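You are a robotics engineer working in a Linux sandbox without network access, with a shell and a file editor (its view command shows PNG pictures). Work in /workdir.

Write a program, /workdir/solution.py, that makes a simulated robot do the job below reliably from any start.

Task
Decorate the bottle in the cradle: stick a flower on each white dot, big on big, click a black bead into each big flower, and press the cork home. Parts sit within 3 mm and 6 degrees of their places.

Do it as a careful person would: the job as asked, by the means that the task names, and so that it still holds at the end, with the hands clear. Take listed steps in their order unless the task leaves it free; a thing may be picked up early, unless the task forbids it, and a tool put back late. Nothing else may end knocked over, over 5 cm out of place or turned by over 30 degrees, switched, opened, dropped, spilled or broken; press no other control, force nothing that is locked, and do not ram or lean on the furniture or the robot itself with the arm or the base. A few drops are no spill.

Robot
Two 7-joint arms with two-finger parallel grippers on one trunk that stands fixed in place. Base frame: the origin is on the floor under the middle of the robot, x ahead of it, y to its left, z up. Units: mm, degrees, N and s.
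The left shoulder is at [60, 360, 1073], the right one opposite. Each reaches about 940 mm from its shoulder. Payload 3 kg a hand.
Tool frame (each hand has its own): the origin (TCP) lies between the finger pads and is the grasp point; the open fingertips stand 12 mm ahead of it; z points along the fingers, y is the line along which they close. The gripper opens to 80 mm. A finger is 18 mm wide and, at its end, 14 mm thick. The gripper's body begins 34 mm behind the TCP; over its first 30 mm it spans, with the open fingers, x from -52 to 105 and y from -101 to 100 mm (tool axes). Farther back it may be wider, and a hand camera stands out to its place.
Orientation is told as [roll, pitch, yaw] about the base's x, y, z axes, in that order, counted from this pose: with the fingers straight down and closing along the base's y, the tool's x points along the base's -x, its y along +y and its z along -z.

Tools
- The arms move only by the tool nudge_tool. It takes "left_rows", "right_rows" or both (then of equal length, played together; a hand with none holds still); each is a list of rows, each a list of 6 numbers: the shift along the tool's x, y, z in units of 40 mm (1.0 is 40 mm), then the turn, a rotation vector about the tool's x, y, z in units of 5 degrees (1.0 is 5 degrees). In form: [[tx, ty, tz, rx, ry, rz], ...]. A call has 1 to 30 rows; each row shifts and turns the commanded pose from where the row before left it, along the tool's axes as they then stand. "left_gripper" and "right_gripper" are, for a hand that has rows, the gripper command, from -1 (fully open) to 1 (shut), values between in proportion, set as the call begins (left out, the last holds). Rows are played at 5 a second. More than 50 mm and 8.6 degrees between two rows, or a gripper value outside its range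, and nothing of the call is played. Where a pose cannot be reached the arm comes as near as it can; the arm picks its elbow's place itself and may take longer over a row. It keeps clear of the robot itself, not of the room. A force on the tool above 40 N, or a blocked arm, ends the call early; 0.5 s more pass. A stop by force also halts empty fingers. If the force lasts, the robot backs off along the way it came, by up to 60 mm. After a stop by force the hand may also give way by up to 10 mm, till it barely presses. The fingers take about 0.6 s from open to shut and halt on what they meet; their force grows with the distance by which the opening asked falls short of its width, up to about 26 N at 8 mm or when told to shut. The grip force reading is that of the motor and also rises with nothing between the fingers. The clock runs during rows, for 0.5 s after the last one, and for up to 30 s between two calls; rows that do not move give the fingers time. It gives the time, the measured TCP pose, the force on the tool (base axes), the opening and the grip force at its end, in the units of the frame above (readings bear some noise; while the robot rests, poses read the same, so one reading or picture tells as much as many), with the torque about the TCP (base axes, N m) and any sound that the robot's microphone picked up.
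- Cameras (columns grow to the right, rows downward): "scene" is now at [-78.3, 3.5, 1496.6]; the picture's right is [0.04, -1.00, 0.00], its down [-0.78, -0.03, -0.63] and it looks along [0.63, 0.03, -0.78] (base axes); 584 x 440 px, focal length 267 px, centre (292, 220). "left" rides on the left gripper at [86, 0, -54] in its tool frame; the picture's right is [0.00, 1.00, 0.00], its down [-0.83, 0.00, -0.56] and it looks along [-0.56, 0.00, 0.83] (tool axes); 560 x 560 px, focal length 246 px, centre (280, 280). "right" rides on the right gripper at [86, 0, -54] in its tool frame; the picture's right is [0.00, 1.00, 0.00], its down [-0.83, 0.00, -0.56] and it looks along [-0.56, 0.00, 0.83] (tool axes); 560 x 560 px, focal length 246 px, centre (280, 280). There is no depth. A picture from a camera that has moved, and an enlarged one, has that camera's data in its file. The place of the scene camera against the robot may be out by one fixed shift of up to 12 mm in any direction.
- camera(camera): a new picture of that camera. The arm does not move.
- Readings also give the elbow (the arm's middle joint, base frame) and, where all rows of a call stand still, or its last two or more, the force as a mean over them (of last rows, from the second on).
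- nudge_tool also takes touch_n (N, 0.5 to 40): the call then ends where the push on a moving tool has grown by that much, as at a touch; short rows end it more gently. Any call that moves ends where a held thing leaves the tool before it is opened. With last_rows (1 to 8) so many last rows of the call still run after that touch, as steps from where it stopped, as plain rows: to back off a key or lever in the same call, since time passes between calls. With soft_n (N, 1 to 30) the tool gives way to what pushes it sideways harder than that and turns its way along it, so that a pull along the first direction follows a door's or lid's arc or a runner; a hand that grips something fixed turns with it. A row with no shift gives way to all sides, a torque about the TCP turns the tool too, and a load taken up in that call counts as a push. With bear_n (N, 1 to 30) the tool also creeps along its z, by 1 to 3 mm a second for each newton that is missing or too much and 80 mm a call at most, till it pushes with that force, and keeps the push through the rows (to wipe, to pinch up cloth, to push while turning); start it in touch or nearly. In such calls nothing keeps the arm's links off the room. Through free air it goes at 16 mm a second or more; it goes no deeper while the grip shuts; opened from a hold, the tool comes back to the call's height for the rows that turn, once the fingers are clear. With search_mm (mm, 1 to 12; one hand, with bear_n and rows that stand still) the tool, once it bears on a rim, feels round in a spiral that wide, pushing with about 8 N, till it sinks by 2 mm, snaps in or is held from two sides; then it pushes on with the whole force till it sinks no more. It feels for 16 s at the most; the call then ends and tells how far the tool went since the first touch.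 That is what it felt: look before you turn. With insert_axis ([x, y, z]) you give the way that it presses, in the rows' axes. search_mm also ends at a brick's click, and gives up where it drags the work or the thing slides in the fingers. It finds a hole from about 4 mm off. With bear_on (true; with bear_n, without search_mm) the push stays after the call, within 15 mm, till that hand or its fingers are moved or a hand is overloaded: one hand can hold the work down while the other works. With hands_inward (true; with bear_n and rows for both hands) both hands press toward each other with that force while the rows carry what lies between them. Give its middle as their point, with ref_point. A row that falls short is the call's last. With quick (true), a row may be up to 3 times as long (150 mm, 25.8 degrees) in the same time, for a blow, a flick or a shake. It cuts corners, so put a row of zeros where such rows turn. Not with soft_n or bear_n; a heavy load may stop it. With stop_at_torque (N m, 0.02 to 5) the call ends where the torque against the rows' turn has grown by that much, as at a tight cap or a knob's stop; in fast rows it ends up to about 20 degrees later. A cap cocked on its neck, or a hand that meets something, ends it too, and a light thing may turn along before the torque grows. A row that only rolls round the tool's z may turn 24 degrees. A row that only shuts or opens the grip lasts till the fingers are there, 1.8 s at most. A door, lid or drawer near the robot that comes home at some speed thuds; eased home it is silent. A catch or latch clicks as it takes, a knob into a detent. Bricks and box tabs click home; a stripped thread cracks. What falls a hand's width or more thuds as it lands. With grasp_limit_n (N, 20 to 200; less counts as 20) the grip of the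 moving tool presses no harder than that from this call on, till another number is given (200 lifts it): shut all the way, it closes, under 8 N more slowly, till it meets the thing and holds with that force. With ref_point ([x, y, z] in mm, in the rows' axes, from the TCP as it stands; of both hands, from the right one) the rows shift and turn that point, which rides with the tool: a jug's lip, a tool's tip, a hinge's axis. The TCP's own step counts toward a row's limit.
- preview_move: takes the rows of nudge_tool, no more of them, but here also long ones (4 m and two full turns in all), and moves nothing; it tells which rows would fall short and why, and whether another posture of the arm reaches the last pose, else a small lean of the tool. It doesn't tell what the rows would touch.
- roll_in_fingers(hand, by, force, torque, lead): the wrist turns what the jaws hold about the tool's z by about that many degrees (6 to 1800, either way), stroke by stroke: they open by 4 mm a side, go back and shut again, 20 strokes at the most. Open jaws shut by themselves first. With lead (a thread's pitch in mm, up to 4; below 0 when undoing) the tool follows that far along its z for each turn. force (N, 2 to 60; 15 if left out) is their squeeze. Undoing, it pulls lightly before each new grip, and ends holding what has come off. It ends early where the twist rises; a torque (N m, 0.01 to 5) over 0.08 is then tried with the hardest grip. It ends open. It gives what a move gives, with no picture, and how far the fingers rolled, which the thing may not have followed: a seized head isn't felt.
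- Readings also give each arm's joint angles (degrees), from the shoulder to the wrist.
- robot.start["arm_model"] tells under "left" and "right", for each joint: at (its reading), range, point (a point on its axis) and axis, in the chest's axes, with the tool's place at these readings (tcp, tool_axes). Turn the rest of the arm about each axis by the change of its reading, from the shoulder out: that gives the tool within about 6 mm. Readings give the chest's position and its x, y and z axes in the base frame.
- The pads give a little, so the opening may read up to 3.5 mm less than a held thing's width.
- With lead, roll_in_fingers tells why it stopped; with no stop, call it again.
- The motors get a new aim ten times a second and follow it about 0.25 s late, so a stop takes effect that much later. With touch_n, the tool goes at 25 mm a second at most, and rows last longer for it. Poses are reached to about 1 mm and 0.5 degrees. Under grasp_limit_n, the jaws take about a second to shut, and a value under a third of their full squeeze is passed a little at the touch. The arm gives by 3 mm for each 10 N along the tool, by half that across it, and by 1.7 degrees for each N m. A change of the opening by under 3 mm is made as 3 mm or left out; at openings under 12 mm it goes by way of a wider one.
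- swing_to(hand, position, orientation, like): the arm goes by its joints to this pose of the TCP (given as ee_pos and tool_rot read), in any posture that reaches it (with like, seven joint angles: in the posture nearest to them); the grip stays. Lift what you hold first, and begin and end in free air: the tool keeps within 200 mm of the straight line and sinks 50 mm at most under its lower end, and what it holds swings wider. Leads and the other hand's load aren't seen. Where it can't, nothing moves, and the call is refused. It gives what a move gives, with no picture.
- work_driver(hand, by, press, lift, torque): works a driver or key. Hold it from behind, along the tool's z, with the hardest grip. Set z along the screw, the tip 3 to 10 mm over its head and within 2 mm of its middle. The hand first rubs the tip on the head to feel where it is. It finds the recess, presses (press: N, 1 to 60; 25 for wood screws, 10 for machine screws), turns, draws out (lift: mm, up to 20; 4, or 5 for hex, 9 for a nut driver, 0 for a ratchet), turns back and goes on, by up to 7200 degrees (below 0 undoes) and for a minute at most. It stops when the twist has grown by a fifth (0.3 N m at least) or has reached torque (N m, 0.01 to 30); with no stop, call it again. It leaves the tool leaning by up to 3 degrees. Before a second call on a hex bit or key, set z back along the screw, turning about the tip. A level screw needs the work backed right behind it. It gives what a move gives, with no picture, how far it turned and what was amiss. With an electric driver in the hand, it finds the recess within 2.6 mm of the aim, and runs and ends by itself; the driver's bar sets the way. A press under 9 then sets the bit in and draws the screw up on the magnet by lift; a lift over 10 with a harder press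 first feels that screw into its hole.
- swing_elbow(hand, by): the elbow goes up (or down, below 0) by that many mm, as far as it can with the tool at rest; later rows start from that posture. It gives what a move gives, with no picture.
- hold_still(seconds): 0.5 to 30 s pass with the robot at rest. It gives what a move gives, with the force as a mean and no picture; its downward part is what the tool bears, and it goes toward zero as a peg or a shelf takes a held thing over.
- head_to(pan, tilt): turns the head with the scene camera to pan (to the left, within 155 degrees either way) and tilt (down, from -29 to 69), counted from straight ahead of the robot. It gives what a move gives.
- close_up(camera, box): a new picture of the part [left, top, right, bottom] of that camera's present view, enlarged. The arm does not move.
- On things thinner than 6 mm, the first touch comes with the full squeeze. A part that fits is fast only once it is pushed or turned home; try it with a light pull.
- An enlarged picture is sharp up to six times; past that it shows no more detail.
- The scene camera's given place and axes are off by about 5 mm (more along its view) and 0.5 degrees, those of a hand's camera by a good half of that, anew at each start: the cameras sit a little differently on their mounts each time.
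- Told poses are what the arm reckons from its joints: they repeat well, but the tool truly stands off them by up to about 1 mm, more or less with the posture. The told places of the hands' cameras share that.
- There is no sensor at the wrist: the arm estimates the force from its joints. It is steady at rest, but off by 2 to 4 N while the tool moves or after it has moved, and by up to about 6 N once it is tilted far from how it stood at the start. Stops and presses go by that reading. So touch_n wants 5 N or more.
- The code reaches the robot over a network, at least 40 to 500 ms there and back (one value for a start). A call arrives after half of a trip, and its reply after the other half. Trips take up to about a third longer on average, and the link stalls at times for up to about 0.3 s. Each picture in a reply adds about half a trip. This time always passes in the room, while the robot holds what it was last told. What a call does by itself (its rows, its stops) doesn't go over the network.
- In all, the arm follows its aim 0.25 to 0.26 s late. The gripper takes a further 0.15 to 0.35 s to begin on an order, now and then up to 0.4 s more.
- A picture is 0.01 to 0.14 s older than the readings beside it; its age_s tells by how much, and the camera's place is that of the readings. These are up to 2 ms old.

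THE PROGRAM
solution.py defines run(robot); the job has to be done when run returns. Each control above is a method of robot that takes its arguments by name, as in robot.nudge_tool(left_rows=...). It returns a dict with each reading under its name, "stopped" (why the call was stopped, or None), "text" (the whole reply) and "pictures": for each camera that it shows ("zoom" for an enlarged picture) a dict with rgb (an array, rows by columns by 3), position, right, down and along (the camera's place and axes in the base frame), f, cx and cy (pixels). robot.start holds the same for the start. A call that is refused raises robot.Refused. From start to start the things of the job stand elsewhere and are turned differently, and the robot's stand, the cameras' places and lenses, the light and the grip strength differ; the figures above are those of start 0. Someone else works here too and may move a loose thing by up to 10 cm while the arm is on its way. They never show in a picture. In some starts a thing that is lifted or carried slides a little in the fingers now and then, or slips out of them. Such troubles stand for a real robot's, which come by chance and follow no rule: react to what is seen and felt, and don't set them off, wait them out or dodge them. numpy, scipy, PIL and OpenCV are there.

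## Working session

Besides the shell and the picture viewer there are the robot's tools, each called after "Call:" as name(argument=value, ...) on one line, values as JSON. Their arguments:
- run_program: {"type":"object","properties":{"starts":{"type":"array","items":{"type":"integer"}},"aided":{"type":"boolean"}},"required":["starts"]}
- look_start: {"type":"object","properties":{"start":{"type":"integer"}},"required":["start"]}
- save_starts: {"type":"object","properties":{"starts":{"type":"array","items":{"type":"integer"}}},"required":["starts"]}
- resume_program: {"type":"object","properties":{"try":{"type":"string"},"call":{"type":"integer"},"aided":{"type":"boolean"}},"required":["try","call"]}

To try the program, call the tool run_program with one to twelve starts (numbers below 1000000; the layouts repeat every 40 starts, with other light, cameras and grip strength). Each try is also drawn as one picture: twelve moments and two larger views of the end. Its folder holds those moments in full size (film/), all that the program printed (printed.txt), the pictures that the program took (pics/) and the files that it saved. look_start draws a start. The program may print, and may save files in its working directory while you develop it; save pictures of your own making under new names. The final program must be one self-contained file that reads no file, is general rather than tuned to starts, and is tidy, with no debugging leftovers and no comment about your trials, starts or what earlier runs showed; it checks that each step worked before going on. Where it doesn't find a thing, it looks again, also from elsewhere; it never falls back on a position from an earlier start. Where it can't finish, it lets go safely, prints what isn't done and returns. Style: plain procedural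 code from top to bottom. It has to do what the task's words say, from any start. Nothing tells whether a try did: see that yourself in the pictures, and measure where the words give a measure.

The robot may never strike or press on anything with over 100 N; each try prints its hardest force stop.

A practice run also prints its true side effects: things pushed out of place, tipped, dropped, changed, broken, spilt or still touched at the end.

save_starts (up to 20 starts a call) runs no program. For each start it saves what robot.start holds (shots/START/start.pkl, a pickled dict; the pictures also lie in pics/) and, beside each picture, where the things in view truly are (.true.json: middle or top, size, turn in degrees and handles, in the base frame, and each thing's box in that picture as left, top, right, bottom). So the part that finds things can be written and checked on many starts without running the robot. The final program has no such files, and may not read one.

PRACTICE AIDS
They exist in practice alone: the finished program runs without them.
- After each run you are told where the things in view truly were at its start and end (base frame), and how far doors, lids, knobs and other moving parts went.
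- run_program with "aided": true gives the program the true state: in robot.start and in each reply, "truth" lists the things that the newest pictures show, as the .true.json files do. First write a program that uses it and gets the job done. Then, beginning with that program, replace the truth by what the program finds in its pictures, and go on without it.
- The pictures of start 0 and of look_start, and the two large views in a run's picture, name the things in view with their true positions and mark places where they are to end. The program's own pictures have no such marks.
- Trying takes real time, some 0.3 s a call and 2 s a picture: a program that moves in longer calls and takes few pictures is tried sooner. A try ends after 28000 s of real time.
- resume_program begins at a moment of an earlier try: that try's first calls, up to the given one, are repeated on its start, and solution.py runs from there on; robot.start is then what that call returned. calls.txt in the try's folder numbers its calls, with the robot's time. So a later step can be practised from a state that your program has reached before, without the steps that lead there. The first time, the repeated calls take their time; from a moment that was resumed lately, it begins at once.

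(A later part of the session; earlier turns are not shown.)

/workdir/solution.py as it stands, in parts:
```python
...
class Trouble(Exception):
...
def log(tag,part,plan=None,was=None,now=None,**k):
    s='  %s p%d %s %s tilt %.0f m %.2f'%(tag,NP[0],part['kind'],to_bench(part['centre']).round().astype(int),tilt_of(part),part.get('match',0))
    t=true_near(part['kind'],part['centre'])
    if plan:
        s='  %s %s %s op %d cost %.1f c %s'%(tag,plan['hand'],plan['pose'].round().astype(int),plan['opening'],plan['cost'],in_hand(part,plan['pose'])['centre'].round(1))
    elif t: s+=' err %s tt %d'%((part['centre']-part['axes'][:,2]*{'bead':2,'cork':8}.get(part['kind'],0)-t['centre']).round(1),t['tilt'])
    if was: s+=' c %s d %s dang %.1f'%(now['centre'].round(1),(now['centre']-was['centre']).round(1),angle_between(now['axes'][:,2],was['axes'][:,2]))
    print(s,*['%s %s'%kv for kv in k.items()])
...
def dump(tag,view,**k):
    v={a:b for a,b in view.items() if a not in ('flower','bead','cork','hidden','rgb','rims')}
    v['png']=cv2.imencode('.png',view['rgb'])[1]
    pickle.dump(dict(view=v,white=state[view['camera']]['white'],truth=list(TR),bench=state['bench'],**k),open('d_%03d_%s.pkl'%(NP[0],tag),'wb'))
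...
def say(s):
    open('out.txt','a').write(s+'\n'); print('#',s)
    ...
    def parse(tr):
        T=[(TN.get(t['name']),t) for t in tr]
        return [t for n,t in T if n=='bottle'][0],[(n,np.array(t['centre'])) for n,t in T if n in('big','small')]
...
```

Call:
run_program(starts=[7,2,24,39,5,10], aided=true)

```text
start 7: the program ran to its end; ended at 1028 s after 741 calls; force stops 0; side effects: none; picture: runs/047_start7/film.png
truly, at the start (base frame, mm): big resin flower middle [465.0, -189.0, 773.0], turned 104.0 degrees; big resin flower middle [434.0, -86.0, 764.0], turned 150.0 degrees; big resin flower middle [495.0, -369.0, 764.0], turned 119.0 degrees; small resin flower middle [581.0, -196.0, 775.0], turned -100.0 degrees; small resin flower middle [516.0, -13.0, 773.0], turned -46.0 degrees; small resin flower middle [434.0, -24.0, 764.0], turned 104.0 degrees; centre bead middle [541.0, 253.0, 775.0], turned -139.0 degrees; centre bead middle [541.0, 151.0, 775.0], turned -158.0 degrees; centre bead middle [654.0, 240.0, 775.0], turned -117.0 degrees; bottle cork middle [604.0, 226.0, 785.0], turned -180.0 degrees; money plant middle [811.0, -206.0, 842.0], turned -90.0 degrees; plant jar middle [796.0, -193.0, 804.0], turned -90.0 degrees; stem-painted bottle middle [600.0, 7.0, 791.0], turned 0.0 degrees; red paint pot middle [866.0, -248.0, 781.0], turned 45.0 degrees; flowered bottle middle [845.0, -337.0, 782.0], turned 15.0 degrees; magenta paint pot middle [867.0, -221.0, 781.0], turned 40.0 degrees
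truly, at the end (base frame, mm): big resin flower middle [621.0, -7.0, 818.0], turned 102.0 degrees; big resin flower middle [577.0, 6.0, 818.0], turned 145.0 degrees; big resin flower middle [590.0, -40.0, 818.0], turned 120.0 degrees; small resin flower middle [570.0, -75.0, 818.0], turned -103.0 degrees; small resin flower middle [624.0, -54.0, 818.0], turned -49.0 degrees; small resin flower middle [606.0, -87.0, 818.0], turned 101.0 degrees; centre bead middle [577.0, 6.0, 825.0], turned 149.0 degrees; centre bead middle [621.0, -7.0, 825.0], turned 105.0 degrees; centre bead middle [590.0, -40.0, 825.0], turned 170.0 degrees; bottle cork middle [600.0, 96.0, 791.0], turned 179.0 degrees; stem-painted bottle middle [598.0, -8.0, 791.0], turned -1.0 degrees; flower project board middle [569.0, -37.0, 776.0], turned -90.0 degrees; test card middle [770.0, 210.0, 760.0], turned -85.0 degrees; banding wheel plate middle [920.0, 10.0, 809.0], turned to -0.0 degrees (shut 0.0, open 180.0); banding wheel middle [920.0, 10.0, 777.0], turned -90.0 degrees; money plant middle [811.0, -206.0, 842.0], turned -90.0 degrees
truly, parts that move: banding wheel plate turns from 0 (shut) to 180 (open) degrees: -0 at the start, -0 to -0 on the way, -0 at the end; fan vanes turns from 0 (shut) to 180 (open) degrees: 0 at the start, 0 to 0 on the way, 0 at the end; fan speed dial turns from 0 (shut) to 120 (open) degrees: 0 at the start, 0 to 0 on the way, 0 at the end

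start 2: the program ran to its end; ended at 998 s after 658 calls; force stops 0; side effects: none; picture: runs/047_start2/film.png
truly, at the start (base frame, mm): big resin flower middle [616.0, -177.0, 764.0], turned 68.0 degrees; big resin flower middle [642.0, -117.0, 773.0], turned 29.0 degrees; big resin flower middle [456.0, 134.0, 773.0], turned 21.0 degrees; small resin flower middle [521.0, 243.0, 773.0], turned 128.0 degrees; small resin flower middle [500.0, 36.0, 775.0], turned -102.0 degrees; small resin flower middle [521.0, 158.0, 773.0], turned -58.0 degrees; centre bead middle [469.0, 222.0, 775.0], turned -15.0 degrees; centre bead middle [522.0, 360.0, 775.0], turned -28.0 degrees; centre bead middle [506.0, 82.0, 775.0], turned -15.0 degrees; bottle cork middle [604.0, 426.0, 785.0], turned -180.0 degrees; money plant middle [811.0, -6.0, 842.0], turned -90.0 degrees; plant jar middle [796.0, 8.0, 804.0], turned -90.0 degrees; flowered bottle middle [845.0, -137.0, 782.0], turned 15.0 degrees; red paint pot middle [866.0, -48.0, 781.0], turned 45.0 degrees; magenta paint pot middle [867.0, -21.0, 781.0], turned 40.0 degrees; leaf green paint pot middle [893.0, -48.0, 781.0], turned -15.0 degrees
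truly, at the end (base frame, mm): big resin flower middle [590.0, 158.0, 818.0], turned 138.0 degrees; big resin flower middle [620.0, 191.0, 818.0], turned 29.0 degrees; big resin flower middle [577.0, 205.0, 818.0], turned 18.0 degrees; small resin flower middle [572.0, 125.0, 818.0], turned 79.0 degrees; small resin flower middle [605.0, 111.0, 818.0], turned -75.0 degrees; small resin flower middle [624.0, 143.0, 818.0], turned -62.0 degrees; centre bead middle [620.0, 191.0, 825.0], turned 93.0 degrees; centre bead middle [577.0, 205.0, 825.0], turned 160.0 degrees; centre bead middle [590.0, 158.0, 825.0], turned 135.0 degrees; bottle cork middle [600.0, 294.0, 791.0], turned 179.0 degrees; stem-painted bottle middle [599.0, 190.0, 791.0], turned -1.0 degrees; flower project board middle [570.0, 161.0, 776.0], turned -90.0 degrees; test card middle [770.0, 410.0, 760.0], turned -85.0 degrees; banding wheel plate middle [920.0, 210.0, 809.0], turned to -0.0 degrees (shut 0.0, open 180.0); banding wheel middle [920.0, 210.0, 777.0], turned -90.0 degrees; money plant middle [811.0, -6.0, 842.0], turned -90.0 degrees
truly, parts that move: banding wheel plate turns from 0 (shut) to 180 (open) degrees: -0 at the start, -0 to -0 on the way, -0 at the end; fan vanes turns from 0 (shut) to 180 (open) degrees: 0 at the start, 0 to 0 on the way, 0 at the end; fan speed dial turns from 0 (shut) to 120 (open) degrees: 0 at the start, 0 to 0 on the way, 0 at the end

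start 24: the program ran to its end; ended at 1190 s after 797 calls; force stops 0; side effects: none; picture: runs/047_start24/film.png
truly, at the start (base frame, mm): big resin flower middle [633.0, -155.0, 764.0], turned -21.0 degrees; big resin flower middle [583.0, 41.0, 774.0], turned -173.0 degrees; big resin flower middle [759.0, -91.0, 773.0], turned 60.0 degrees; small resin flower middle [587.0, 136.0, 773.0], turned -96.0 degrees; small resin flower middle [695.0, 75.0, 773.0], turned -150.0 degrees; small resin flower middle [712.0, -203.0, 764.0], turned 95.0 degrees; centre bead middle [562.0, 222.0, 775.0], turned -149.0 degrees; centre bead middle [710.0, 387.0, 775.0], turned -125.0 degrees; centre bead middle [543.0, 230.0, 768.0], turned 129.0 degrees; bottle cork middle [704.0, 426.0, 785.0], turned -180.0 degrees; stem-painted bottle middle [700.0, 207.0, 791.0], turned 0.0 degrees; flower project board middle [670.0, 180.0, 776.0], turned -90.0 degrees; test card middle [870.0, 410.0, 760.0], turned -85.0 degrees
truly, at the end (base frame, mm): big resin flower middle [688.0, 162.0, 818.0], turned -108.0 degrees; big resin flower middle [673.0, 208.0, 818.0], turned -174.0 degrees; big resin flower middle [718.0, 194.0, 818.0], turned 60.0 degrees; small resin flower middle [670.0, 126.0, 818.0], turned -98.0 degrees; small resin flower middle [722.0, 148.0, 818.0], turned -115.0 degrees; small resin flower middle [705.0, 115.0, 818.0], turned -168.0 degrees; centre bead middle [718.0, 194.0, 825.0], turned 94.0 degrees; centre bead middle [673.0, 208.0, 825.0], turned -122.0 degrees; centre bead middle [688.0, 162.0, 825.0], turned -125.0 degrees; bottle cork middle [696.0, 297.0, 791.0], turned -180.0 degrees; stem-painted bottle middle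 [696.0, 193.0, 791.0], turned 0.0 degrees; flower project board middle [667.0, 161.0, 776.0], turned -90.0 degrees; test card middle [870.0, 410.0, 760.0], turned -85.0 degrees; banding wheel plate middle [1020.0, 210.0, 809.0], turned to -0.0 degrees (shut 0.0, open 180.0); banding wheel middle [1020.0, 210.0, 777.0], turned -90.0 degrees; money plant middle [911.0, -6.0, 842.0], turned -90.0 degrees
truly, parts that move: banding wheel plate turns from 0 (shut) to 180 (open) degrees: -0 at the start, -0 to -0 on the way, -0 at the end; fan vanes turns from 0 (shut) to 180 (open) degrees: 0 at the start, 0 to 0 on the way, 0 at the end; fan speed dial turns from 0 (shut) to 120 (open) degrees: 0 at the start, 0 to 0 on the way, 0 at the end

start 39: the program ran to its end; ended at 1373 s after 838 calls; force stops 0; side effects: none; picture: runs/047_start39/film.png
truly, at the start (base frame, mm): big resin flower middle [651.0, -57.0, 773.0], turned -110.0 degrees; big resin flower middle [715.0, -176.0, 773.0], turned -173.0 degrees; big resin flower middle [646.0, -130.0, 772.0], turned 74.0 degrees; small resin flower middle [815.0, -261.0, 775.0], turned -79.0 degrees; small resin flower middle [699.0, -115.0, 773.0], turned 67.0 degrees; small resin flower middle [691.0, -297.0, 774.0], turned 145.0 degrees; centre bead middle [761.0, 135.0, 775.0], turned -132.0 degrees; centre bead middle [707.0, -55.0, 775.0], turned -142.0 degrees; centre bead middle [719.0, 171.0, 775.0], turned 151.0 degrees; bottle cork middle [804.0, 126.0, 785.0], turned -180.0 degrees; flower project board middle [770.0, -120.0, 776.0], turned -90.0 degrees; stem-painted bottle middle [800.0, -93.0, 791.0], turned 0.0 degrees
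truly, at the end (base frame, mm): big resin flower middle [821.0, -100.0, 817.0], turned 101.0 degrees; big resin flower middle [776.0, -85.0, 817.0], turned -169.0 degrees; big resin flower middle [790.0, -131.0, 818.0], turned 84.0 degrees; small resin flower middle [825.0, -146.0, 817.0], turned -13.0 degrees; small resin flower middle [770.0, -167.0, 817.0], turned 163.0 degrees; small resin flower middle [807.0, -178.0, 817.0], turned -113.0 degrees; centre bead middle [790.0, -131.0, 825.0], turned 175.0 degrees; centre bead middle [821.0, -100.0, 825.0], turned -174.0 degrees; centre bead middle [776.0, -85.0, 825.0], turned 135.0 degrees; bottle cork middle [799.0, 5.0, 791.0], turned 180.0 degrees
truly, parts that move: banding wheel plate turns from 0 (shut) to 180 (open) degrees: -0 at the start, -0 to -0 on the way, -0 at the end; fan vanes turns from 0 (shut) to 180 (open) degrees: 0 at the start, 0 to 0 on the way, 0 at the end; fan speed dial turns from 0 (shut) to 120 (open) degrees: 0 at the start, 0 to 0 on the way, 0 at the end

start 5: the program ran to its end; ended at 1058 s after 739 calls; force stops 0; side effects: none; picture: runs/047_start5/film.png
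truly, at the start (base frame, mm): big resin flower middle [559.0, -146.0, 773.0], turned 116.0 degrees; big resin flower middle [923.0, -355.0, 764.0], turned 59.0 degrees; big resin flower middle [658.0, -287.0, 773.0], turned -154.0 degrees; small resin flower middle [873.0, -211.0, 773.0], turned 164.0 degrees; small resin flower middle [746.0, -182.0, 775.0], turned 59.0 degrees; small resin flower middle [687.0, -202.0, 773.0], turned 31.0 degrees; centre bead middle [568.0, -190.0, 775.0], turned 87.0 degrees; centre bead middle [420.0, -95.0, 766.0], turned 26.0 degrees; centre bead middle [473.0, -147.0, 766.0], turned -46.0 degrees; bottle cork middle [479.0, 92.0, 785.0], turned -135.0 degrees; fan vanes middle [786.0, 333.0, 959.0], turned to 0.0 degrees (shut 0.0, open 180.0); test card middle [608.0, 198.0, 760.0], turned -40.0 degrees; fan middle [759.0, 377.0, 909.0], turned 31.0 degrees; banding wheel plate middle [856.0, 163.0, 809.0], turned to -0.0 degrees (shut 0.0, open 180.0); fan speed dial middle [792.0, 323.0, 807.0], turned to 0.0 degrees (shut 0.0, open 120.0); stem-painted bottle middle [631.0, -65.0, 791.0], turned 45.0 degrees
truly, at the end (base frame, mm): big resin flower middle [612.0, -76.0, 818.0], turned 115.0 degrees; big resin flower middle [654.0, -99.0, 818.0], turned 19.0 degrees; big resin flower middle [652.0, -54.0, 818.0], turned -155.0 degrees; small resin flower middle [698.0, -119.0, 818.0], turned -161.0 degrees; small resin flower middle [690.0, -84.0, 818.0], turned 79.0 degrees; small resin flower middle [668.0, -134.0, 818.0], turned 56.0 degrees; centre bead middle [652.0, -54.0, 825.0], turned 66.0 degrees; centre bead middle [612.0, -76.0, 825.0], turned -113.0 degrees; centre bead middle [654.0, -99.0, 825.0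], turned -115.0 degrees; bottle cork middle [563.0, 2.0, 791.0], turned -134.0 degrees; stem-painted bottle middle [638.0, -70.0, 791.0], turned 46.0 degrees; flower project board middle [638.0, -116.0, 776.0], turned -45.0 degrees; test card middle [608.0, 198.0, 760.0], turned -40.0 degrees; banding wheel plate middle [856.0, 163.0, 809.0], turned to -0.0 degrees (shut 0.0, open 180.0); banding wheel middle [856.0, 163.0, 777.0], turned -45.0 degrees; money plant middle [931.0, -68.0, 842.0], turned -45.0 degrees
truly, parts that move: fan vanes turns from 0 (shut) to 180 (open) degrees: 0 at the start, 0 to 0 on the way, 0 at the end; banding wheel plate turns from 0 (shut) to 180 (open) degrees: -0 at the start, -0 to -0 on the way, -0 at the end; fan speed dial turns from 0 (shut) to 120 (open) degrees: 0 at the start, 0 to 0 on the way, 0 at the end; ink pad lid turns from 0 (shut) to 150 (open) degrees: -0 at the start, -0 to -0 on the way, -0 at the end

start 10: the program ran to its end; ended at 1277 s after 694 calls; force stops 0; side effects: none; picture: runs/047_start10/film.png
truly, at the start (base frame, mm): big resin flower middle [535.0, 34.0, 773.0], turned -62.0 degrees; big resin flower middle [529.0, -42.0, 771.0], turned 135.0 degrees; big resin flower middle [811.0, -122.0, 773.0], turned -113.0 degrees; small resin flower middle [815.0, -189.0, 764.0], turned -72.0 degrees; small resin flower middle [672.0, -6.0, 773.0], turned 70.0 degrees; small resin flower middle [742.0, -184.0, 773.0], turned -155.0 degrees; centre bead middle [453.0, 82.0, 775.0], turned 28.0 degrees; centre bead middle [511.0, 77.0, 775.0], turned -2.0 degrees; bottle cork middle [444.0, 269.0, 785.0], turned -135.0 degrees; stem-painted bottle middle [596.0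, 111.0, 791.0], turned 45.0 degrees; flower project board middle [594.0, 71.0, 776.0], turned -45.0 degrees; test card middle [573.0, 375.0, 760.0], turned -40.0 degrees; fan vanes middle [751.0, 509.0, 959.0], turned to 0.0 degrees (shut 0.0, open 180.0); banding wheel plate middle [820.0, 339.0, 809.0], turned to -0.0 degrees (shut 0.0, open 180.0); money plant middle [896.0, 109.0, 842.0], turned -45.0 degrees; banding wheel middle [820.0, 339.0, 777.0], turned -45.0 degrees
truly, at the end (base frame, mm): big resin flower middle [580.0, 96.0, 818.0], turned -61.0 degrees; big resin flower middle [622.0, 118.0, 818.0], turned 143.0 degrees; big resin flower middle [621.0, 73.0, 818.0], turned -61.0 degrees; small resin flower middle [666.0, 50.0, 818.0], turned 41.0 degrees; small resin flower middle [657.0, 86.0, 818.0], turned 113.0 degrees; small resin flower middle [635.0, 36.0, 818.0], turned -152.0 degrees; centre bead middle [621.0, 73.0, 825.0], turned -99.0 degrees; centre bead middle [622.0, 118.0, 825.0], turned 127.0 degrees; centre bead middle [580.0, 96.0, 825.0], turned -171.0 degrees; bottle cork middle [532.0, 175.0, 791.0], turned -135.0 degrees; stem-painted bottle middle [605.0, 101.0, 791.0], turned 45.0 degrees; flower project board middle [605.0, 59.0, 776.0], turned -45.0 degrees; test card middle [573.0, 375.0, 760.0], turned -40.0 degrees; banding wheel plate middle [820.0, 339.0, 809.0], turned to -0.0 degrees (shut 0.0, open 180.0); banding wheel middle [820.0, 339.0, 777.0], turned -45.0 degrees; money plant middle [896.0, 109.0, 842.0], turned -45.0 degrees
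truly, parts that move: fan vanes turns from 0 (shut) to 180 (open) degrees: 0 at the start, 0 to 0 on the way, 0 at the end; banding wheel plate turns from 0 (shut) to 180 (open) degrees: -0 at the start, -0 to -0 on the way, -0 at the end; ink pad lid turns from 0 (shut) to 150 (open) degrees: -0 at the start, -0 to -0 on the way, -0 at the end; fan speed dial turns from 0 (shut) to 120 (open) degrees: 0 at the start, 0 to 0 on the way, 0 at the end
```

```bash
cd /workdir; for d in runs/047_*; do echo $d; grep -v "^  \|^Trace\|^Refused" $d/out.txt | cut -c1-330; done
```

```text
runs/047_start10
HOME 1111111111 tries [1, 1, 1, 2, 2, 2, 2, 2, 2, 1] real 1081
FINAL bi 0.4 z26 t0, bi 0.4 z26 t0, bi 1.4 z27 t0, sm 1.9 z26 t0, sm 0.4 z26 t0, sm 0.3 z26 t0, be 1.4 z34 t0, be 0.4 z34 t0, be 0.4 z34 t0, cork [-104.7   -0.     0. ] t90 y180
TILT None None [60, 60, 60, 60, 60, 60, 30] big v-21 HELD, big v23 HELD, big v-8 HELD, small v7 HELD, small v27 HELD, small v-25 HELD
runs/047_start2
HOME 1111111111 tries [1, 1, 1, 2, 2, 2, 2, 2, 2, 1] real 886
FINAL bi 1.3 z26 t0, bi 2.4 z26 t0, bi 0.8 z27 t0, sm 1.6 z26 t0, sm 1.4 z26 t0, sm 1.4 z26 t0, be 2.4 z34 t0, be 0.8 z34 t0, be 1.3 z34 t0, cork [-104.    0.    0.] t90 y180
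TILT None None [61, 61, 61, 61, 61, 61, 29] big v-8 HELD, big v21 HELD, big v-22 HELD, small v-26 HELD, small v7 HELD, small v26 HELD
runs/047_start24
off big [-0.4 -2.7] by False home 0 after own
slid big [-0.7 -0.8] by [-0.6 -1.1] home 1 after bead
HOME 1111111111 tries [1, 1, 1, 2, 2, 2, 2, 2, 4, 1] real 1074
FINAL bi 1.9 z26 t0, bi 1.6 z27 t0, bi 1.3 z26 t0, sm 0.5 z26 t0, sm 1.6 z26 t0, sm 1.0 z26 t0, be 1.3 z34 t0, be 1.6 z34 t0, be 1.9 z34 t0, cork [-104.    -0.2    0. ] t90 y180
TILT None None [59, 59, 59, 59, 59, 59, 31] big v-8 HELD, big v-23 HELD, big v22 HELD, small v-26 HELD, small v26 HELD, small v9 HELD
runs/047_start39
off big [-2.7  0.1] by False home 0 after own
off small [2.8 1. ] by False home 0 after own
slid small [ 0.9 -1.7] by [-0.3 -1.1] home 1 after own
slid big [0.4 0.4] by [0.9 0.6] home 1 after bead
slid big [ 1.6 -0.1] by [ 0.8 -0. ] home 1 after bead
slid big [ 0.4 -0.1] by [ 0.3 -0.8] home 1 after bead
closer small 0.38
swing left [ 116   57 -150  150   24   84  -50] away False
HOME 1111111111 tries [1, 2, 1, 2, 4, 2, 2, 4, 2, 1] real 1312
FINAL bi 0.4 z26 t0, bi 0.8 z26 t0, bi 0.9 z27 t0, sm 0.7 z26 t0, sm 2.3 z26 t0, sm 1.3 z26 t0, be 0.9 z34 t0, be 0.4 z34 t0, be 0.8 z34 t0, cork [-105.    1.    0.] t90 y180
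! tilt_test: it found no way there; nothing moved
runs/047_start5
off big [ 0.9 -2.2] by False home 0 after own
slid big [-1.  -0.1] by [-0.6 -0.4] home 1 after bead
slid big [-0.2  0.3] by [0.8 0.4] home 1 after bead
slid big [-0.2 -1.3] by [0.7 0.2] home 1 after bead
HOME 1111111111 tries [1, 2, 1, 2, 2, 2, 2, 2, 4, 1] real 981
FINAL bi 0.8 z26 t0, bi 1.7 z26 t0, bi 2.2 z26 t0, sm 2.9 z26 t0, sm 1.4 z26 t0, sm 0.8 z27 t0, be 2.2 z34 t0, be 0.8 z34 t0, be 1.7 z34 t0, cork [-104.7    0.4    0. ] t90 y180
TILT None None [59, 59, 59, 59, 59, 59, 31] big v-22 HELD, big v-9 HELD, big v21 HELD, small v6 HELD, small v26 HELD, small v-25 HELD
runs/047_start7
off small [2.1 0.7] by [ 0.1 -0. ] home 1 after small
slid small [ 1.  -1.4] by [-0.1 -0.9] home 1 after own
slid small [-0.5 -0.7] by [-1.3 -0.1] home 1 after cork
HOME 1111111111 tries [1, 1, 1, 3, 5, 2, 2, 2, 2, 1] real 955
FINAL bi 0.8 z26 t0, bi 0.7 z26 t0, bi 1.3 z26 t0, sm 1.9 z26 t0, sm 1.4 z26 t0, sm 0.4 z26 t0, be 0.7 z34 t0, be 0.8 z34 t0, be 1.3 z34 t0, cork [-104.    0.    0.] t90 y180
TILT None None [61, 61, 61, 61, 61, 61, 29] big v23 HELD, big v-21 HELD, big v-8 HELD, small v-27 HELD, small v26 HELD, small v8 HELD
```

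```bash
cd /workdir; for s in 5 2 39; do echo == $s; grep "check p" runs/047_start$s/log.txt | tail -1; tail -40 runs/047_start$s/log.txt | grep "seat p" | tail -10 | cut -c1-120; done
```

```text
== 5
  check p135 [ 5.1 -0.6  0. ] yaw 0.2 misfit 0.84 paint 0.99 left [ 30  36  19  89 -47  64 -70]
   seat p135 big [-14 -22  26] tilt 3 m 0.87 err [ 0.8 -0.3 -0.8] tt 0 off [-0.8 -0.1]
   seat p135 big [-1 21 26] tilt 1 m 0.93 err [ 1.3 -0.9 -0.6] tt 0 off [-0.8 -1.4]
   seat p135 big [32 -9 26] tilt 1 m 0.81 err [ 0.8 -0.5 -0.5] tt 0 off [ 0.1 -0.7]
   seat p135 small [48 27 26] tilt 2 m 0.76 err [ 1.8 -0.7 -0.4] tt 0 off [0.5 0.1]
   seat p135 small [ 67 -25  26] tilt 2 m 0.53 err [ 0.9 -1.5 -1.5] tt 0 off [-0.3  0.8]
   seat p135 small [79  7 26] tilt 2 m 0.63 err [ 2.  -0.7 -0.3] tt 0 off [-0.5 -1. ]
   seat p135 bead [-1 21 36] tilt 2 m 0.91 err [ 1.3 -0.8 -1.1] tt 0 off [-0.4 -0. ]
   seat p135 bead [33 -9 36] tilt 2 m 0.81 err [ 0.7 -0.9 -1. ] tt 0 off [ 0.2 -0.6]
   seat p135 bead [-15 -22  35] tilt 1 m 0.80 err [ 0.5 -0.4 -1.3] tt 0 off [-0.1 -0.4]
   seat p135 cork [-112   -1    0] tilt 90 m 0.71 err [ 1.  -0.9 -0.7] tt 90 off [-9.8 -0.2]
== 2
  check p127 [4.8 0.  0. ] yaw -0.1 misfit 0.75 paint 1.00 left [ 34  22  -9 106 -22  71 -44]
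   seat p127 big [-14 -22  26] tilt 1 m 0.83 err [-0.2  0.1 -2.2] tt 0 off [-0.6 -0.2]
   seat p127 big [-1 22 26] tilt 1 m 0.78 err [ 0.8  0.  -1.2] tt 0 off [-0.9 -1.1]
   seat p127 big [33 -8 26] tilt 1 m 0.76 err [-0.4  0.4 -1.1] tt 0 off [0.9 0. ]
   seat p127 small [48 26 26] tilt 1 m 0.59 err [-0.  -0.4 -0.9] tt 0 off [ 0.4 -0.6]
   seat p127 small [ 66 -26  26] tilt 2 m 0.47 err [-0.5 -0.6 -0.9] tt 0 off [-0.9  0.1]
   seat p127 small [80  7 26] tilt 1 m 0.56 err [-0.2 -0.7 -0.9] tt 0 off [ 0.8 -0.6]
   seat p127 bead [ 0 22 36] tilt 1 m 0.83 err [ 0.8 -0.  -1.7] tt 0 off [ 0.2 -0.1]
   seat p127 bead [34 -8 36] tilt 1 m 0.70 err [-0.4  0.1 -1.6] tt 0 off [ 0.7 -0.3]
   seat p127 bead [-14 -22  36] tilt 1 m 0.85 err [-0.3  0.1 -1.7] tt 0 off [-0. -0.]
   seat p127 cork [-112    0    0] tilt 90 m 0.68 err [ 0.7  0.3 -1.2] tt 90 off [-9.1 -0.1]
== 39
  check p158 [ 6.3 -1.8  0. ] yaw -0.2 misfit 0.40 paint 0.97 left [  53   52  -29   74   24   30 -178]
   seat p158 big [-14 -22  26] tilt 1 m 0.62 err [0.7 0.3 0. ] tt 0 off [0.4 0.3]
   seat p158 big [ 1 23 26] tilt 1 m 0.82 err [ 0.5 -0.3  0.3] tt 0 off [ 1.5 -0.1]
   seat p158 big [33 -9 26] tilt 1 m 0.70 err [ 0.  -0.3 -0.7] tt 0 off [ 0.5 -0.1]
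   seat p158 small [48 27 26] tilt 2 m 0.70 err [ 0.3 -0.7  0.4] tt 0 off [ 0.5 -0. ]
   seat p158 small [ 68 -28  26] tilt 2 m 0.47 err [0.4 0.2 0.4] tt 0 off [ 0.9 -1.3]
   seat p158 small [80  9 26] tilt 2 m 0.55 err [ 0.6 -0.7  0.5] tt 0 off [0.4 1.7]
   seat p158 bead [ 1 23 36] tilt 1 m 0.85 err [ 0.5 -0.2 -0. ] tt 0 off [ 0.7 -0.2]
   seat p158 bead [33 -9 36] tilt 2 m 0.74 err [-0.1 -0.5 -0.1] tt 0 off [ 0.6 -0.9]
   seat p158 bead [-14 -22  35] tilt 1 m 0.67 err [ 0.5  0.4 -0.5] tt 0 off [-0.  -0.1]
   seat p158 cork [-110    0    0] tilt 90 m 0.63 err [ 0.6 -1.3  0.1] tt 90 off [-7.9  0. ]
```

```bash
cd /workdir; for s in 24 39 5; do echo == $s; grep -B16 "^# off" runs/047_start$s/log.txt | grep -v "seat p\|parked\|  x " | cut -c1-170; done
```

```text
== 24
SEAT big [ 0. 24. 22.] try 0 t 121
  fit p29 big [300  57 -17] tilt 2 m 0.75 err [-0.   1.   0.7] tt 0
  plan left [760 -89 784   0 -15 -30] op 33 cost 4.6 c [ 3.  -0.8 10.2]
  hover p31 big [300  58 -17] tilt 0 m 0.89 err [ 0.7 -0.9  0.6] tt 0
   at grip [ 0.2 -0.  -0.1  0.   0.3  0.3]
  held p32 big [11 43 48] tilt 1 m 0.80 err [ 0.9 -1.1 -0.3] tt 0 c [ 3.  -0.1 10. ] d [-0.1 -0.1 -0.1] dang 0.8
   dot [ 0.3 -0.7  0. ] 10.6 1.0
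  contact p34 big [ 2 25 27] tilt 1 m 0.74 err [ 3.1 -1.3 -0.9] tt 0 off [ 0.4 -0.5  0.7  0.2  0.2 -0.3] miss [ 2.  -1.3  0. ]
  contact p35 big [ 1 23 27] tilt 1 m 0.71 err [ 1.7 -1.3 -0.9] tt 0 off [-0.1 -0.4  0.7  0.2  0.2  0.2] miss [-0.4 -0.3  0. ]
  released p36 big [ 1 22 27] tilt 0 m 0.79 err [ 1.2 -0.8 -0.9] tt 0 miss [-1.   0.2  0. ]
  check p37 [0.  0.5 0. ] yaw 0.0 misfit 0.57 paint 1.00 left [ 30  39 -10  80 -19  79 -52]
   TRUE bottle [ 0.8 -0.5  0.4] tilt 90 yaw 0.0
# off big [-0.4 -2.7] by False home 0 after own
== 39
loose [('bead', [-228.0, -39.0]), ('bead', [-259.0, -80.0]), ('cork', [-223.0, 7.0]), ('big', [-35.0, -152.0]), ('big', [39.0, -155.0]), ('big', [85.0, -86.0]), ('small',
SEAT big [-13. -22.  22.] try 0 t 60
  fit p19 big [ 85 -85 -17] tilt 1 m 0.73 err [0.6 0.3 0.3] tt 0
  plan right [ 715 -177  782    0    0  -11] op 33 cost 2.7 c [0.  0.8 8.6]
  hover p21 big [ 85 -86 -16] tilt 0 m 0.85 err [0.4 0.2 0.8] tt 0
   at grip [ 0.  -0.5 -0.6  0.2  0.3 -0.1]
  held p22 big [  8 -15  49] tilt 1 m 0.86 err [ 0.4 -0.6  0. ] tt 1 c [-0.2  0.1  7.7] d [-0.3  0.1 -0.4] dang 0.7
   dot [ 0.1 -0.1  0. ] 10.7 1.0
  contact p24 big [-11 -20  27] tilt 1 m 0.74 err [ 1.4 -2.5 -1.3] tt 1 off [0.4 0.3 0.9 0.  0.1 0.3] miss [ 1.2 -1.6  0. ]
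  contact p25 big [-13 -21  27] tilt 1 m 0.74 err [ 1.4 -2.6 -1.3] tt 1 off [0.1 0.3 0.9 0.3 0.  0.1] miss [0.2 0.3 0. ]
  released p26 big [-15 -22  27] tilt 1 m 0.80 err [ 1.  -1.2 -0.2] tt 0 miss [-0.2  1.7  0.1]
  check p27 [0.8 0.2 0. ] yaw -0.1 misfit 0.95 paint 1.00 right [ -4  45  24  79  15  49 103]
   TRUE bottle [ 1.3 -0.9  0.8] tilt 90 yaw 0.0
# off big [-2.7  0.1] by False home 0 after own
--
  fit p75 bead [-34 -92 -14] tilt 87 m 0.76 err [-0.2  0.1  0.8] tt 90
  plan right [ 699 -116  782    0    0   14] op 23 cost 2.3 c [0.  0.5 8.4]
  hover p76 small [  24 -101  -16] tilt 0 m 0.86 err [0.3 0.3 0.7] tt 0
   at grip [ 0.3 -0.3  0.1  0.2  0.4  0.1]
  held p77 small [ 47 -33  49] tilt 1 m 0.84 err [0.1 0.9 0.2] tt 1 c [ 0.  -0.1  8.2] d [-0.2 -0.1 -0.3] dang 0.3
   dot [-0.6  1.   0. ] 6.2 1.0
  contact p79 small [ 66 -27  27] tilt 1 m 0.76 err [-0.2  2.7 -1.3] tt 1 off [ 0.6 -0.2  1.   0.2  0.1  0.1] miss [0.2 1.5 0. ]
  contact p80 small [ 69 -27  27] tilt 1 m 0.76 err [-0.1  2.3 -1.3] tt 2 off [ 0.3 -0.2  0.8 -0.1  0.1  0.1] miss [ 0.4 -0.9  0. ]
  released p81 small [ 70 -27  27] tilt 1 m 0.88 err [-0.   1.6 -0.3] tt 0 miss [ 0.4 -1.7  0. ]
  check p82 [ 1.4 -1.3  0. ] yaw 0.0 misfit 0.95 paint 1.00 right [ 12  44  21  77 -51  58 -87]
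   TRUE bottle [ 0.8 -0.5  0.8] tilt 90 yaw 0.0
# off small [2.8 1. ] by False home 0 after own
== 5
   TRUE bottle [ 1.  -0.4  0.3] tilt 90 yaw 45.0
SEAT big [ 1. 23. 22.] try 0 t 117
  fit p32 big [ 177 -138  -17] tilt 3 m 0.83 err [-0.3  0.3  1.1] tt 0
  plan right [ 658 -287  782    0    0   80] op 33 cost 2.2 c [0.  0.8 8.5]
  hover p34 big [ 177 -138  -17] tilt 0 m 0.89 err [-0.6  0.6  0.5] tt 0
   at grip [-0.4  0.  -0.9 -0.2 -0.1  0.2]
  held p35 big [-11  43  49] tilt 2 m 0.85 err [ 0.5  0.9 -0.2] tt 1 c [-0.6 -0.1  7. ] d [-0.5 -0.1 -0.7] dang 1.9
   dot [ 0.1 -0.2  0. ] 10.5 1.0
  contact p37 big [ 0 23 27] tilt 1 m 0.75 err [ 0.5  2.8 -1.7] tt 2 off [-0.5  0.3 -0.2 -0.2 -0.   0.2] miss [-0.1  1.5  0. ]
  contact p38 big [ 1 22 27] tilt 0 m 0.77 err [ 0.7  2.3 -1.8] tt 1 off [ 0.4  0.  -0.5  0.4 -0.1 -0.2] miss [-0.  0.  0.]
  released p39 big [ 2 21 26] tilt 1 m 0.79 err [0.4 1.1 0.2] tt 0 miss [-0.3 -1.2 -0. ]
  check p40 [0.2 0.3 0. ] yaw -0.0 misfit 0.43 paint 1.00 right [ 17  36  26  87 -41  80 -44]
   TRUE bottle [ 1.1 -0.4  0.3] tilt 90 yaw 45.0
# off big [ 0.9 -2.2] by False home 0 after own
```

```bash
cd /workdir; grep -h "released" runs/047_*/log.txt | sed 's/.*miss//' | tr -d '[]' | awk '{printf "%.1f ", sqrt($1*$1+$2*$2)} END{print ""}'; grep -h "contact p" runs/047_*/log.txt | sed 's/.*miss//' | tr -d '[]' | awk '{printf "%.1f ", sqrt($1*$1+$2*$2)} END{print ""}'; grep -h "give" runs/047_start7/log.txt | head -30
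```

```text
0.4 1.1 0.4 0.6 0.9 0.6 0.5 0.6 0.6 0.6 0.7 0.4 0.5 1.0 0.5 0.8 0.7 1.0 0.4 1.7 0.8 0.9 0.1 0.4 1.7 0.7 1.2 0.5 1.2 0.2 0.8 0.4 0.5 1.3 0.4 0.6 0.6 0.3 1.4 0.6 1.3 
1.1 0.5 2.2 0.6 1.6 0.2 0.8 0.9 1.1 0.2 1.1 0.6 1.5 0.6 0.8 2.0 0.7 1.4 0.3 1.2 0.8 0.9 2.4 0.5 0.9 1.5 0.2 2.3 0.1 0.8 0.1 2.0 0.4 1.7 0.4 0.8 1.0 0.4 1.5 1.0 1.8 0.9 1.2 1.0 0.2 0.3 1.5 0.0 0.4 0.9 0.6 0.4 1.2 0.5 0.6 1.0 1.0 1.0 0.2 1.3 0.4 1.7 0.6 1.0 
   give [ -1.4  -2.1 -10.8] reached [583.6  22.7 834.9] [-3.2 -1.  20.1]
   give [ -3.3  -1.5 -12.7] reached [618.2   9.  835.2] [ 0.7 -0.7 19.5]
   give [ -2.2  -1.3 -10.3] reached [591.6 -24.1 834. ] [-0.6 -0.1 18.1]
   give [ -2.2  -0.7 -10.8] reached [620.1 -39.1 834. ] [ 0.8  0.3 20.1]
   give [-1.2 -1.2 -9.3] reached [580.1 -60.5 834.3] [-1.1 -0.3 18.8]
   give [ -2.8  -1.8 -10.4] reached [608.2 -70.9 833.8] [-0.5 -0.1 18.7]
   give [ -0.9   1.4 -11. ] reached [579.2 -59.6 834.1] [-0.6  1.1 19.5]
   give [-1.9  1.7 -9.9] reached [578.5 -59.7 834.6] [-2.4  1.1 18.2]
   give [-0.6  1.3 -4.6] reached [622.2   9.1 845.3] [-0.1 -0.9  6.3]
   give [ -3.3   2.  -11.5] reached [621.5   8.5 845. ] [ 2.1  0.7 18.3]
   give [-0.6  0.9 -3.9] reached [591.5 -25.4 845.1] [ 1.  -1.1  6.6]
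   give [-1.5  1.  -9.6] reached [591.5 -23.7 844.8] [ 0.3  0.6 19.5]
   give [-1.5  0.7 -4.7] reached [580.1  22.1 845. ] [-2.5  1.5  9.9]
   give [-1.4  1.1 -9.6] reached [580.7  21.5 844.9] [-0.7  0.2 18.2]
   give [ -2.    2.2 -11.8] reached [621.  -44.7 834.5] [ 1.   0.4 18.8]
```

```bash
cd /workdir; cat > mkfinal.sh <<'E'
#!/bin/bash
cd /workdir; cat src/[a-j]_*.py | grep -v '# DEV$' | python3 -c "
import sys; print(sys.stdin.read().rstrip())" > solution.py; python3 -m pyflakes solution.py; python3 -m py_compile solution.py; grep -n "DEV\|say(\|log(\|dump(\|truth\|WHY" solution.py | grep -v "np.log("; wc solution.py; awk 'length>110' solution.py | wc -l
E
chmod +x mkfinal.sh; ./mkfinal.sh; awk 'length>105{print FILENAME": "FNR": "length}' solution.py | wc -l; python3 -m pycodestyle --max-line-length=115 solution.py | head; python3 - <<'E'
import re
s=open('/workdir/solution.py').read()
names=set(re.findall(r'^def (\w+)',s,re.M))|set(re.findall(r'^([A-Z_]+) =',s,re.M))
for n in sorted(names):
    if len(re.findall(r'\b'+n+r'\b',s))<2: print('unused',n)
E
```

```text
 1938 11035 88191 solution.py
7
22
python3.13: No module named pyflakes
python3.13: No module named pycodestyle
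```

```bash
cd /workdir; cat > lint.py <<'E'
import ast,sys,builtins,symtable
src=open('solution.py').read(); tree=ast.parse(src)
top=symtable.symtable(src,'s','exec'); G={s.get_name() for s in top.get_symbols() if s.is_assigned() or s.is_imported() or s.is_namespace()}
def walk(t):
    for s in t.get_symbols():
        if s.is_global() and s.is_referenced() and s.get_name() not in G and not hasattr(builtins,s.get_name()): print('undefined',s.get_name(),'in',t.get_name())
    for c in t.get_children(): walk(c)
walk(top)
for f in ast.walk(tree):
    if isinstance(f,ast.FunctionDef):
        st={n.id for n in ast.walk(f) if isinstance(n,ast.Name) and isinstance(n.ctx,ast.Store)}|{a.arg for a in f.args.args}
        ld={n.id for n in ast.walk(f) if isinstance(n,ast.Name) and isinstance(n.ctx,ast.Load)}
        for n in st-ld-{'_'}: print('unused',n,'in',f.name)
ld={n.id for n in ast.walk(tree) if isinstance(n,ast.Name) and isinstance(n.ctx,ast.Load)}
for n in G-ld-{'run'}: print('unused global',n)
for k,l in enumerate(src.splitlines(),1):
    if len(l)>110: print('long',k,len(l))
E
sed -i 's/python3 -m pyflakes solution.py;/python3 lint.py;/' mkfinal.sh; sed -i 's/; awk .*$//' mkfinal.sh; ./mkfinal.sh
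```

```text
unused count in blobs
unused green in white_patches
long 1013 112
long 1308 111
long 1336 114
long 1447 116
long 1507 112
long 1609 111
long 1866 112
 1938 11035 88191 solution.py
```

```bash
cd /workdir; awk 'length>104{print FNR": "$0}' solution.py
```

```text
424:     follow(dict(state["bottle"], centre=state["bottle"]["centre"] + own["centre"] - state["bench"]["centre"]))
734:     return np.clip((green + 2) / (blue + 2), 0.3, 1.1), cv2.erode(shows.astype(np.float32), np.ones((5, 5)))
750:         slopes = np.dstack([along_u, along_v, np.radians(PLAN_U * along_v - PLAN_V * along_u)])[shows > 0]
942: def fit_part(part, views, doubt=(5, 5, 5, 30, 30, 30), axes=np.eye(6), reaches=(3, 2.4, 1.8, 1.2, 0.8, 0.6)):
1013:              in peaks(depth_of(plan_of(shade_of(view, "flower")) < 1.4, 9), 3.2, lambda depth: 1.6 * depth + 4)]
1051:     points = [from_bench([u, v, BOARD_TOP]) for u in np.arange(-350 + half, 500, 1.3 * half) for v in rows]
1073:         if min(map(slant, views)) > 50 and face(hand, flower["centre"], 170, [side * flower["axes"][:, 2]]):
1089:             lies += [(way, tilt, spin) for tilt in (40, 90) for way in range(0, 360, 60) for spin in (0, 36)]
1104:     flats = [np.eye(3) - np.outer(*[unit(point - view["eye"])] * 2) for view, point in zip(views, points)]
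1106:     return np.linalg.solve(sum(flats), sum(flat @ point for flat, point in zip(flats, points + points[:1])))
1127:             near = [other for other in sightings(views[-1], spot["centre"], 40) if alike(other, spot, 18)
1150:         return [other for other in state["loose"] if other is not part and gap_between(other, part) < 60]
1254:     columns = [column for column in obstacles(part) if gap_beside(to_bench(part["centre"]), column) < 60]
1308:     poses = poses_about(seat["centre"] + outward * (SHOULDER[kind] + short), outward, held["centre"], pointing)
1309:     costs = pose_costs(hand, poses + np.r_[slack * outward, 0, 0, 0], width_of(held) + 4, obstacles(but))
1323:     shared = np.max([np.linalg.norm(from_bench(spots) - place, axis=1) for place in SHOULDERS.values()], 0)
1336:         way = from_bench([-1, 0, 0]) - from_bench([0, 0, 0]) if held["kind"] == "cork" else SHOULDERS[hand] - spot
1447:             state["loose"].append({"kind": held["kind"], "centre": laid["centre"], "axes": laid["axes"], "sure": 2})
1490:     axes = block_diag(*[tool @ np.c_[np.cross(closing, line), closing, line] for line in (sight, pointing)])
1498:     best = max(fits, key=lambda fit: fit["match"] - 0.004 * angle_between(fit["axes"][:, 2], tool @ pointing))
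1507:     view = close_up(hand, in_room(held, arm["pose"])["centre"], 4 + 0.8 * np.ptp(points_of(held), axis=0).max())
1531:         if travel(hand, lookouts(poses[[k]], outward)[0], then=[shifted(poses[k], outward * 22), poses[k]]):
1539:     return direction - SAG * direction[2] * unit((SHOULDERS[hand] - state[hand]["pose"][:3]) * [1, 1, 0])
1556:         step = lead_for(hand, direction) * np.clip(missing / 2.8, -4, 3) + np.clip(sideways / 12, -0.6, 0.6)
1609:     dot, radius, seen = find_circle(view, smooth_colours(view)[0], seat["centre"], seat["radius"], 4, on_paint)
1679:             seat.update(part=dict(bead, centre=middle, axes=np.eye(3), sunk=True), home=state["snapped"])
1817:             state[hand]["bench"] = dict(bottle, centre=state[hand]["bench"]["centre"] + shift, axes=axes)
1862:     flowers = [{"kind": "big" if dot["radius"] > 8.5 else "small", "radius": dot["radius"], "hands": hands,
1866:               "centre": seat["centre"] + UP * 2 * SHOULDER["big"]} for seat in flowers if seat["kind"] == "big"]
```

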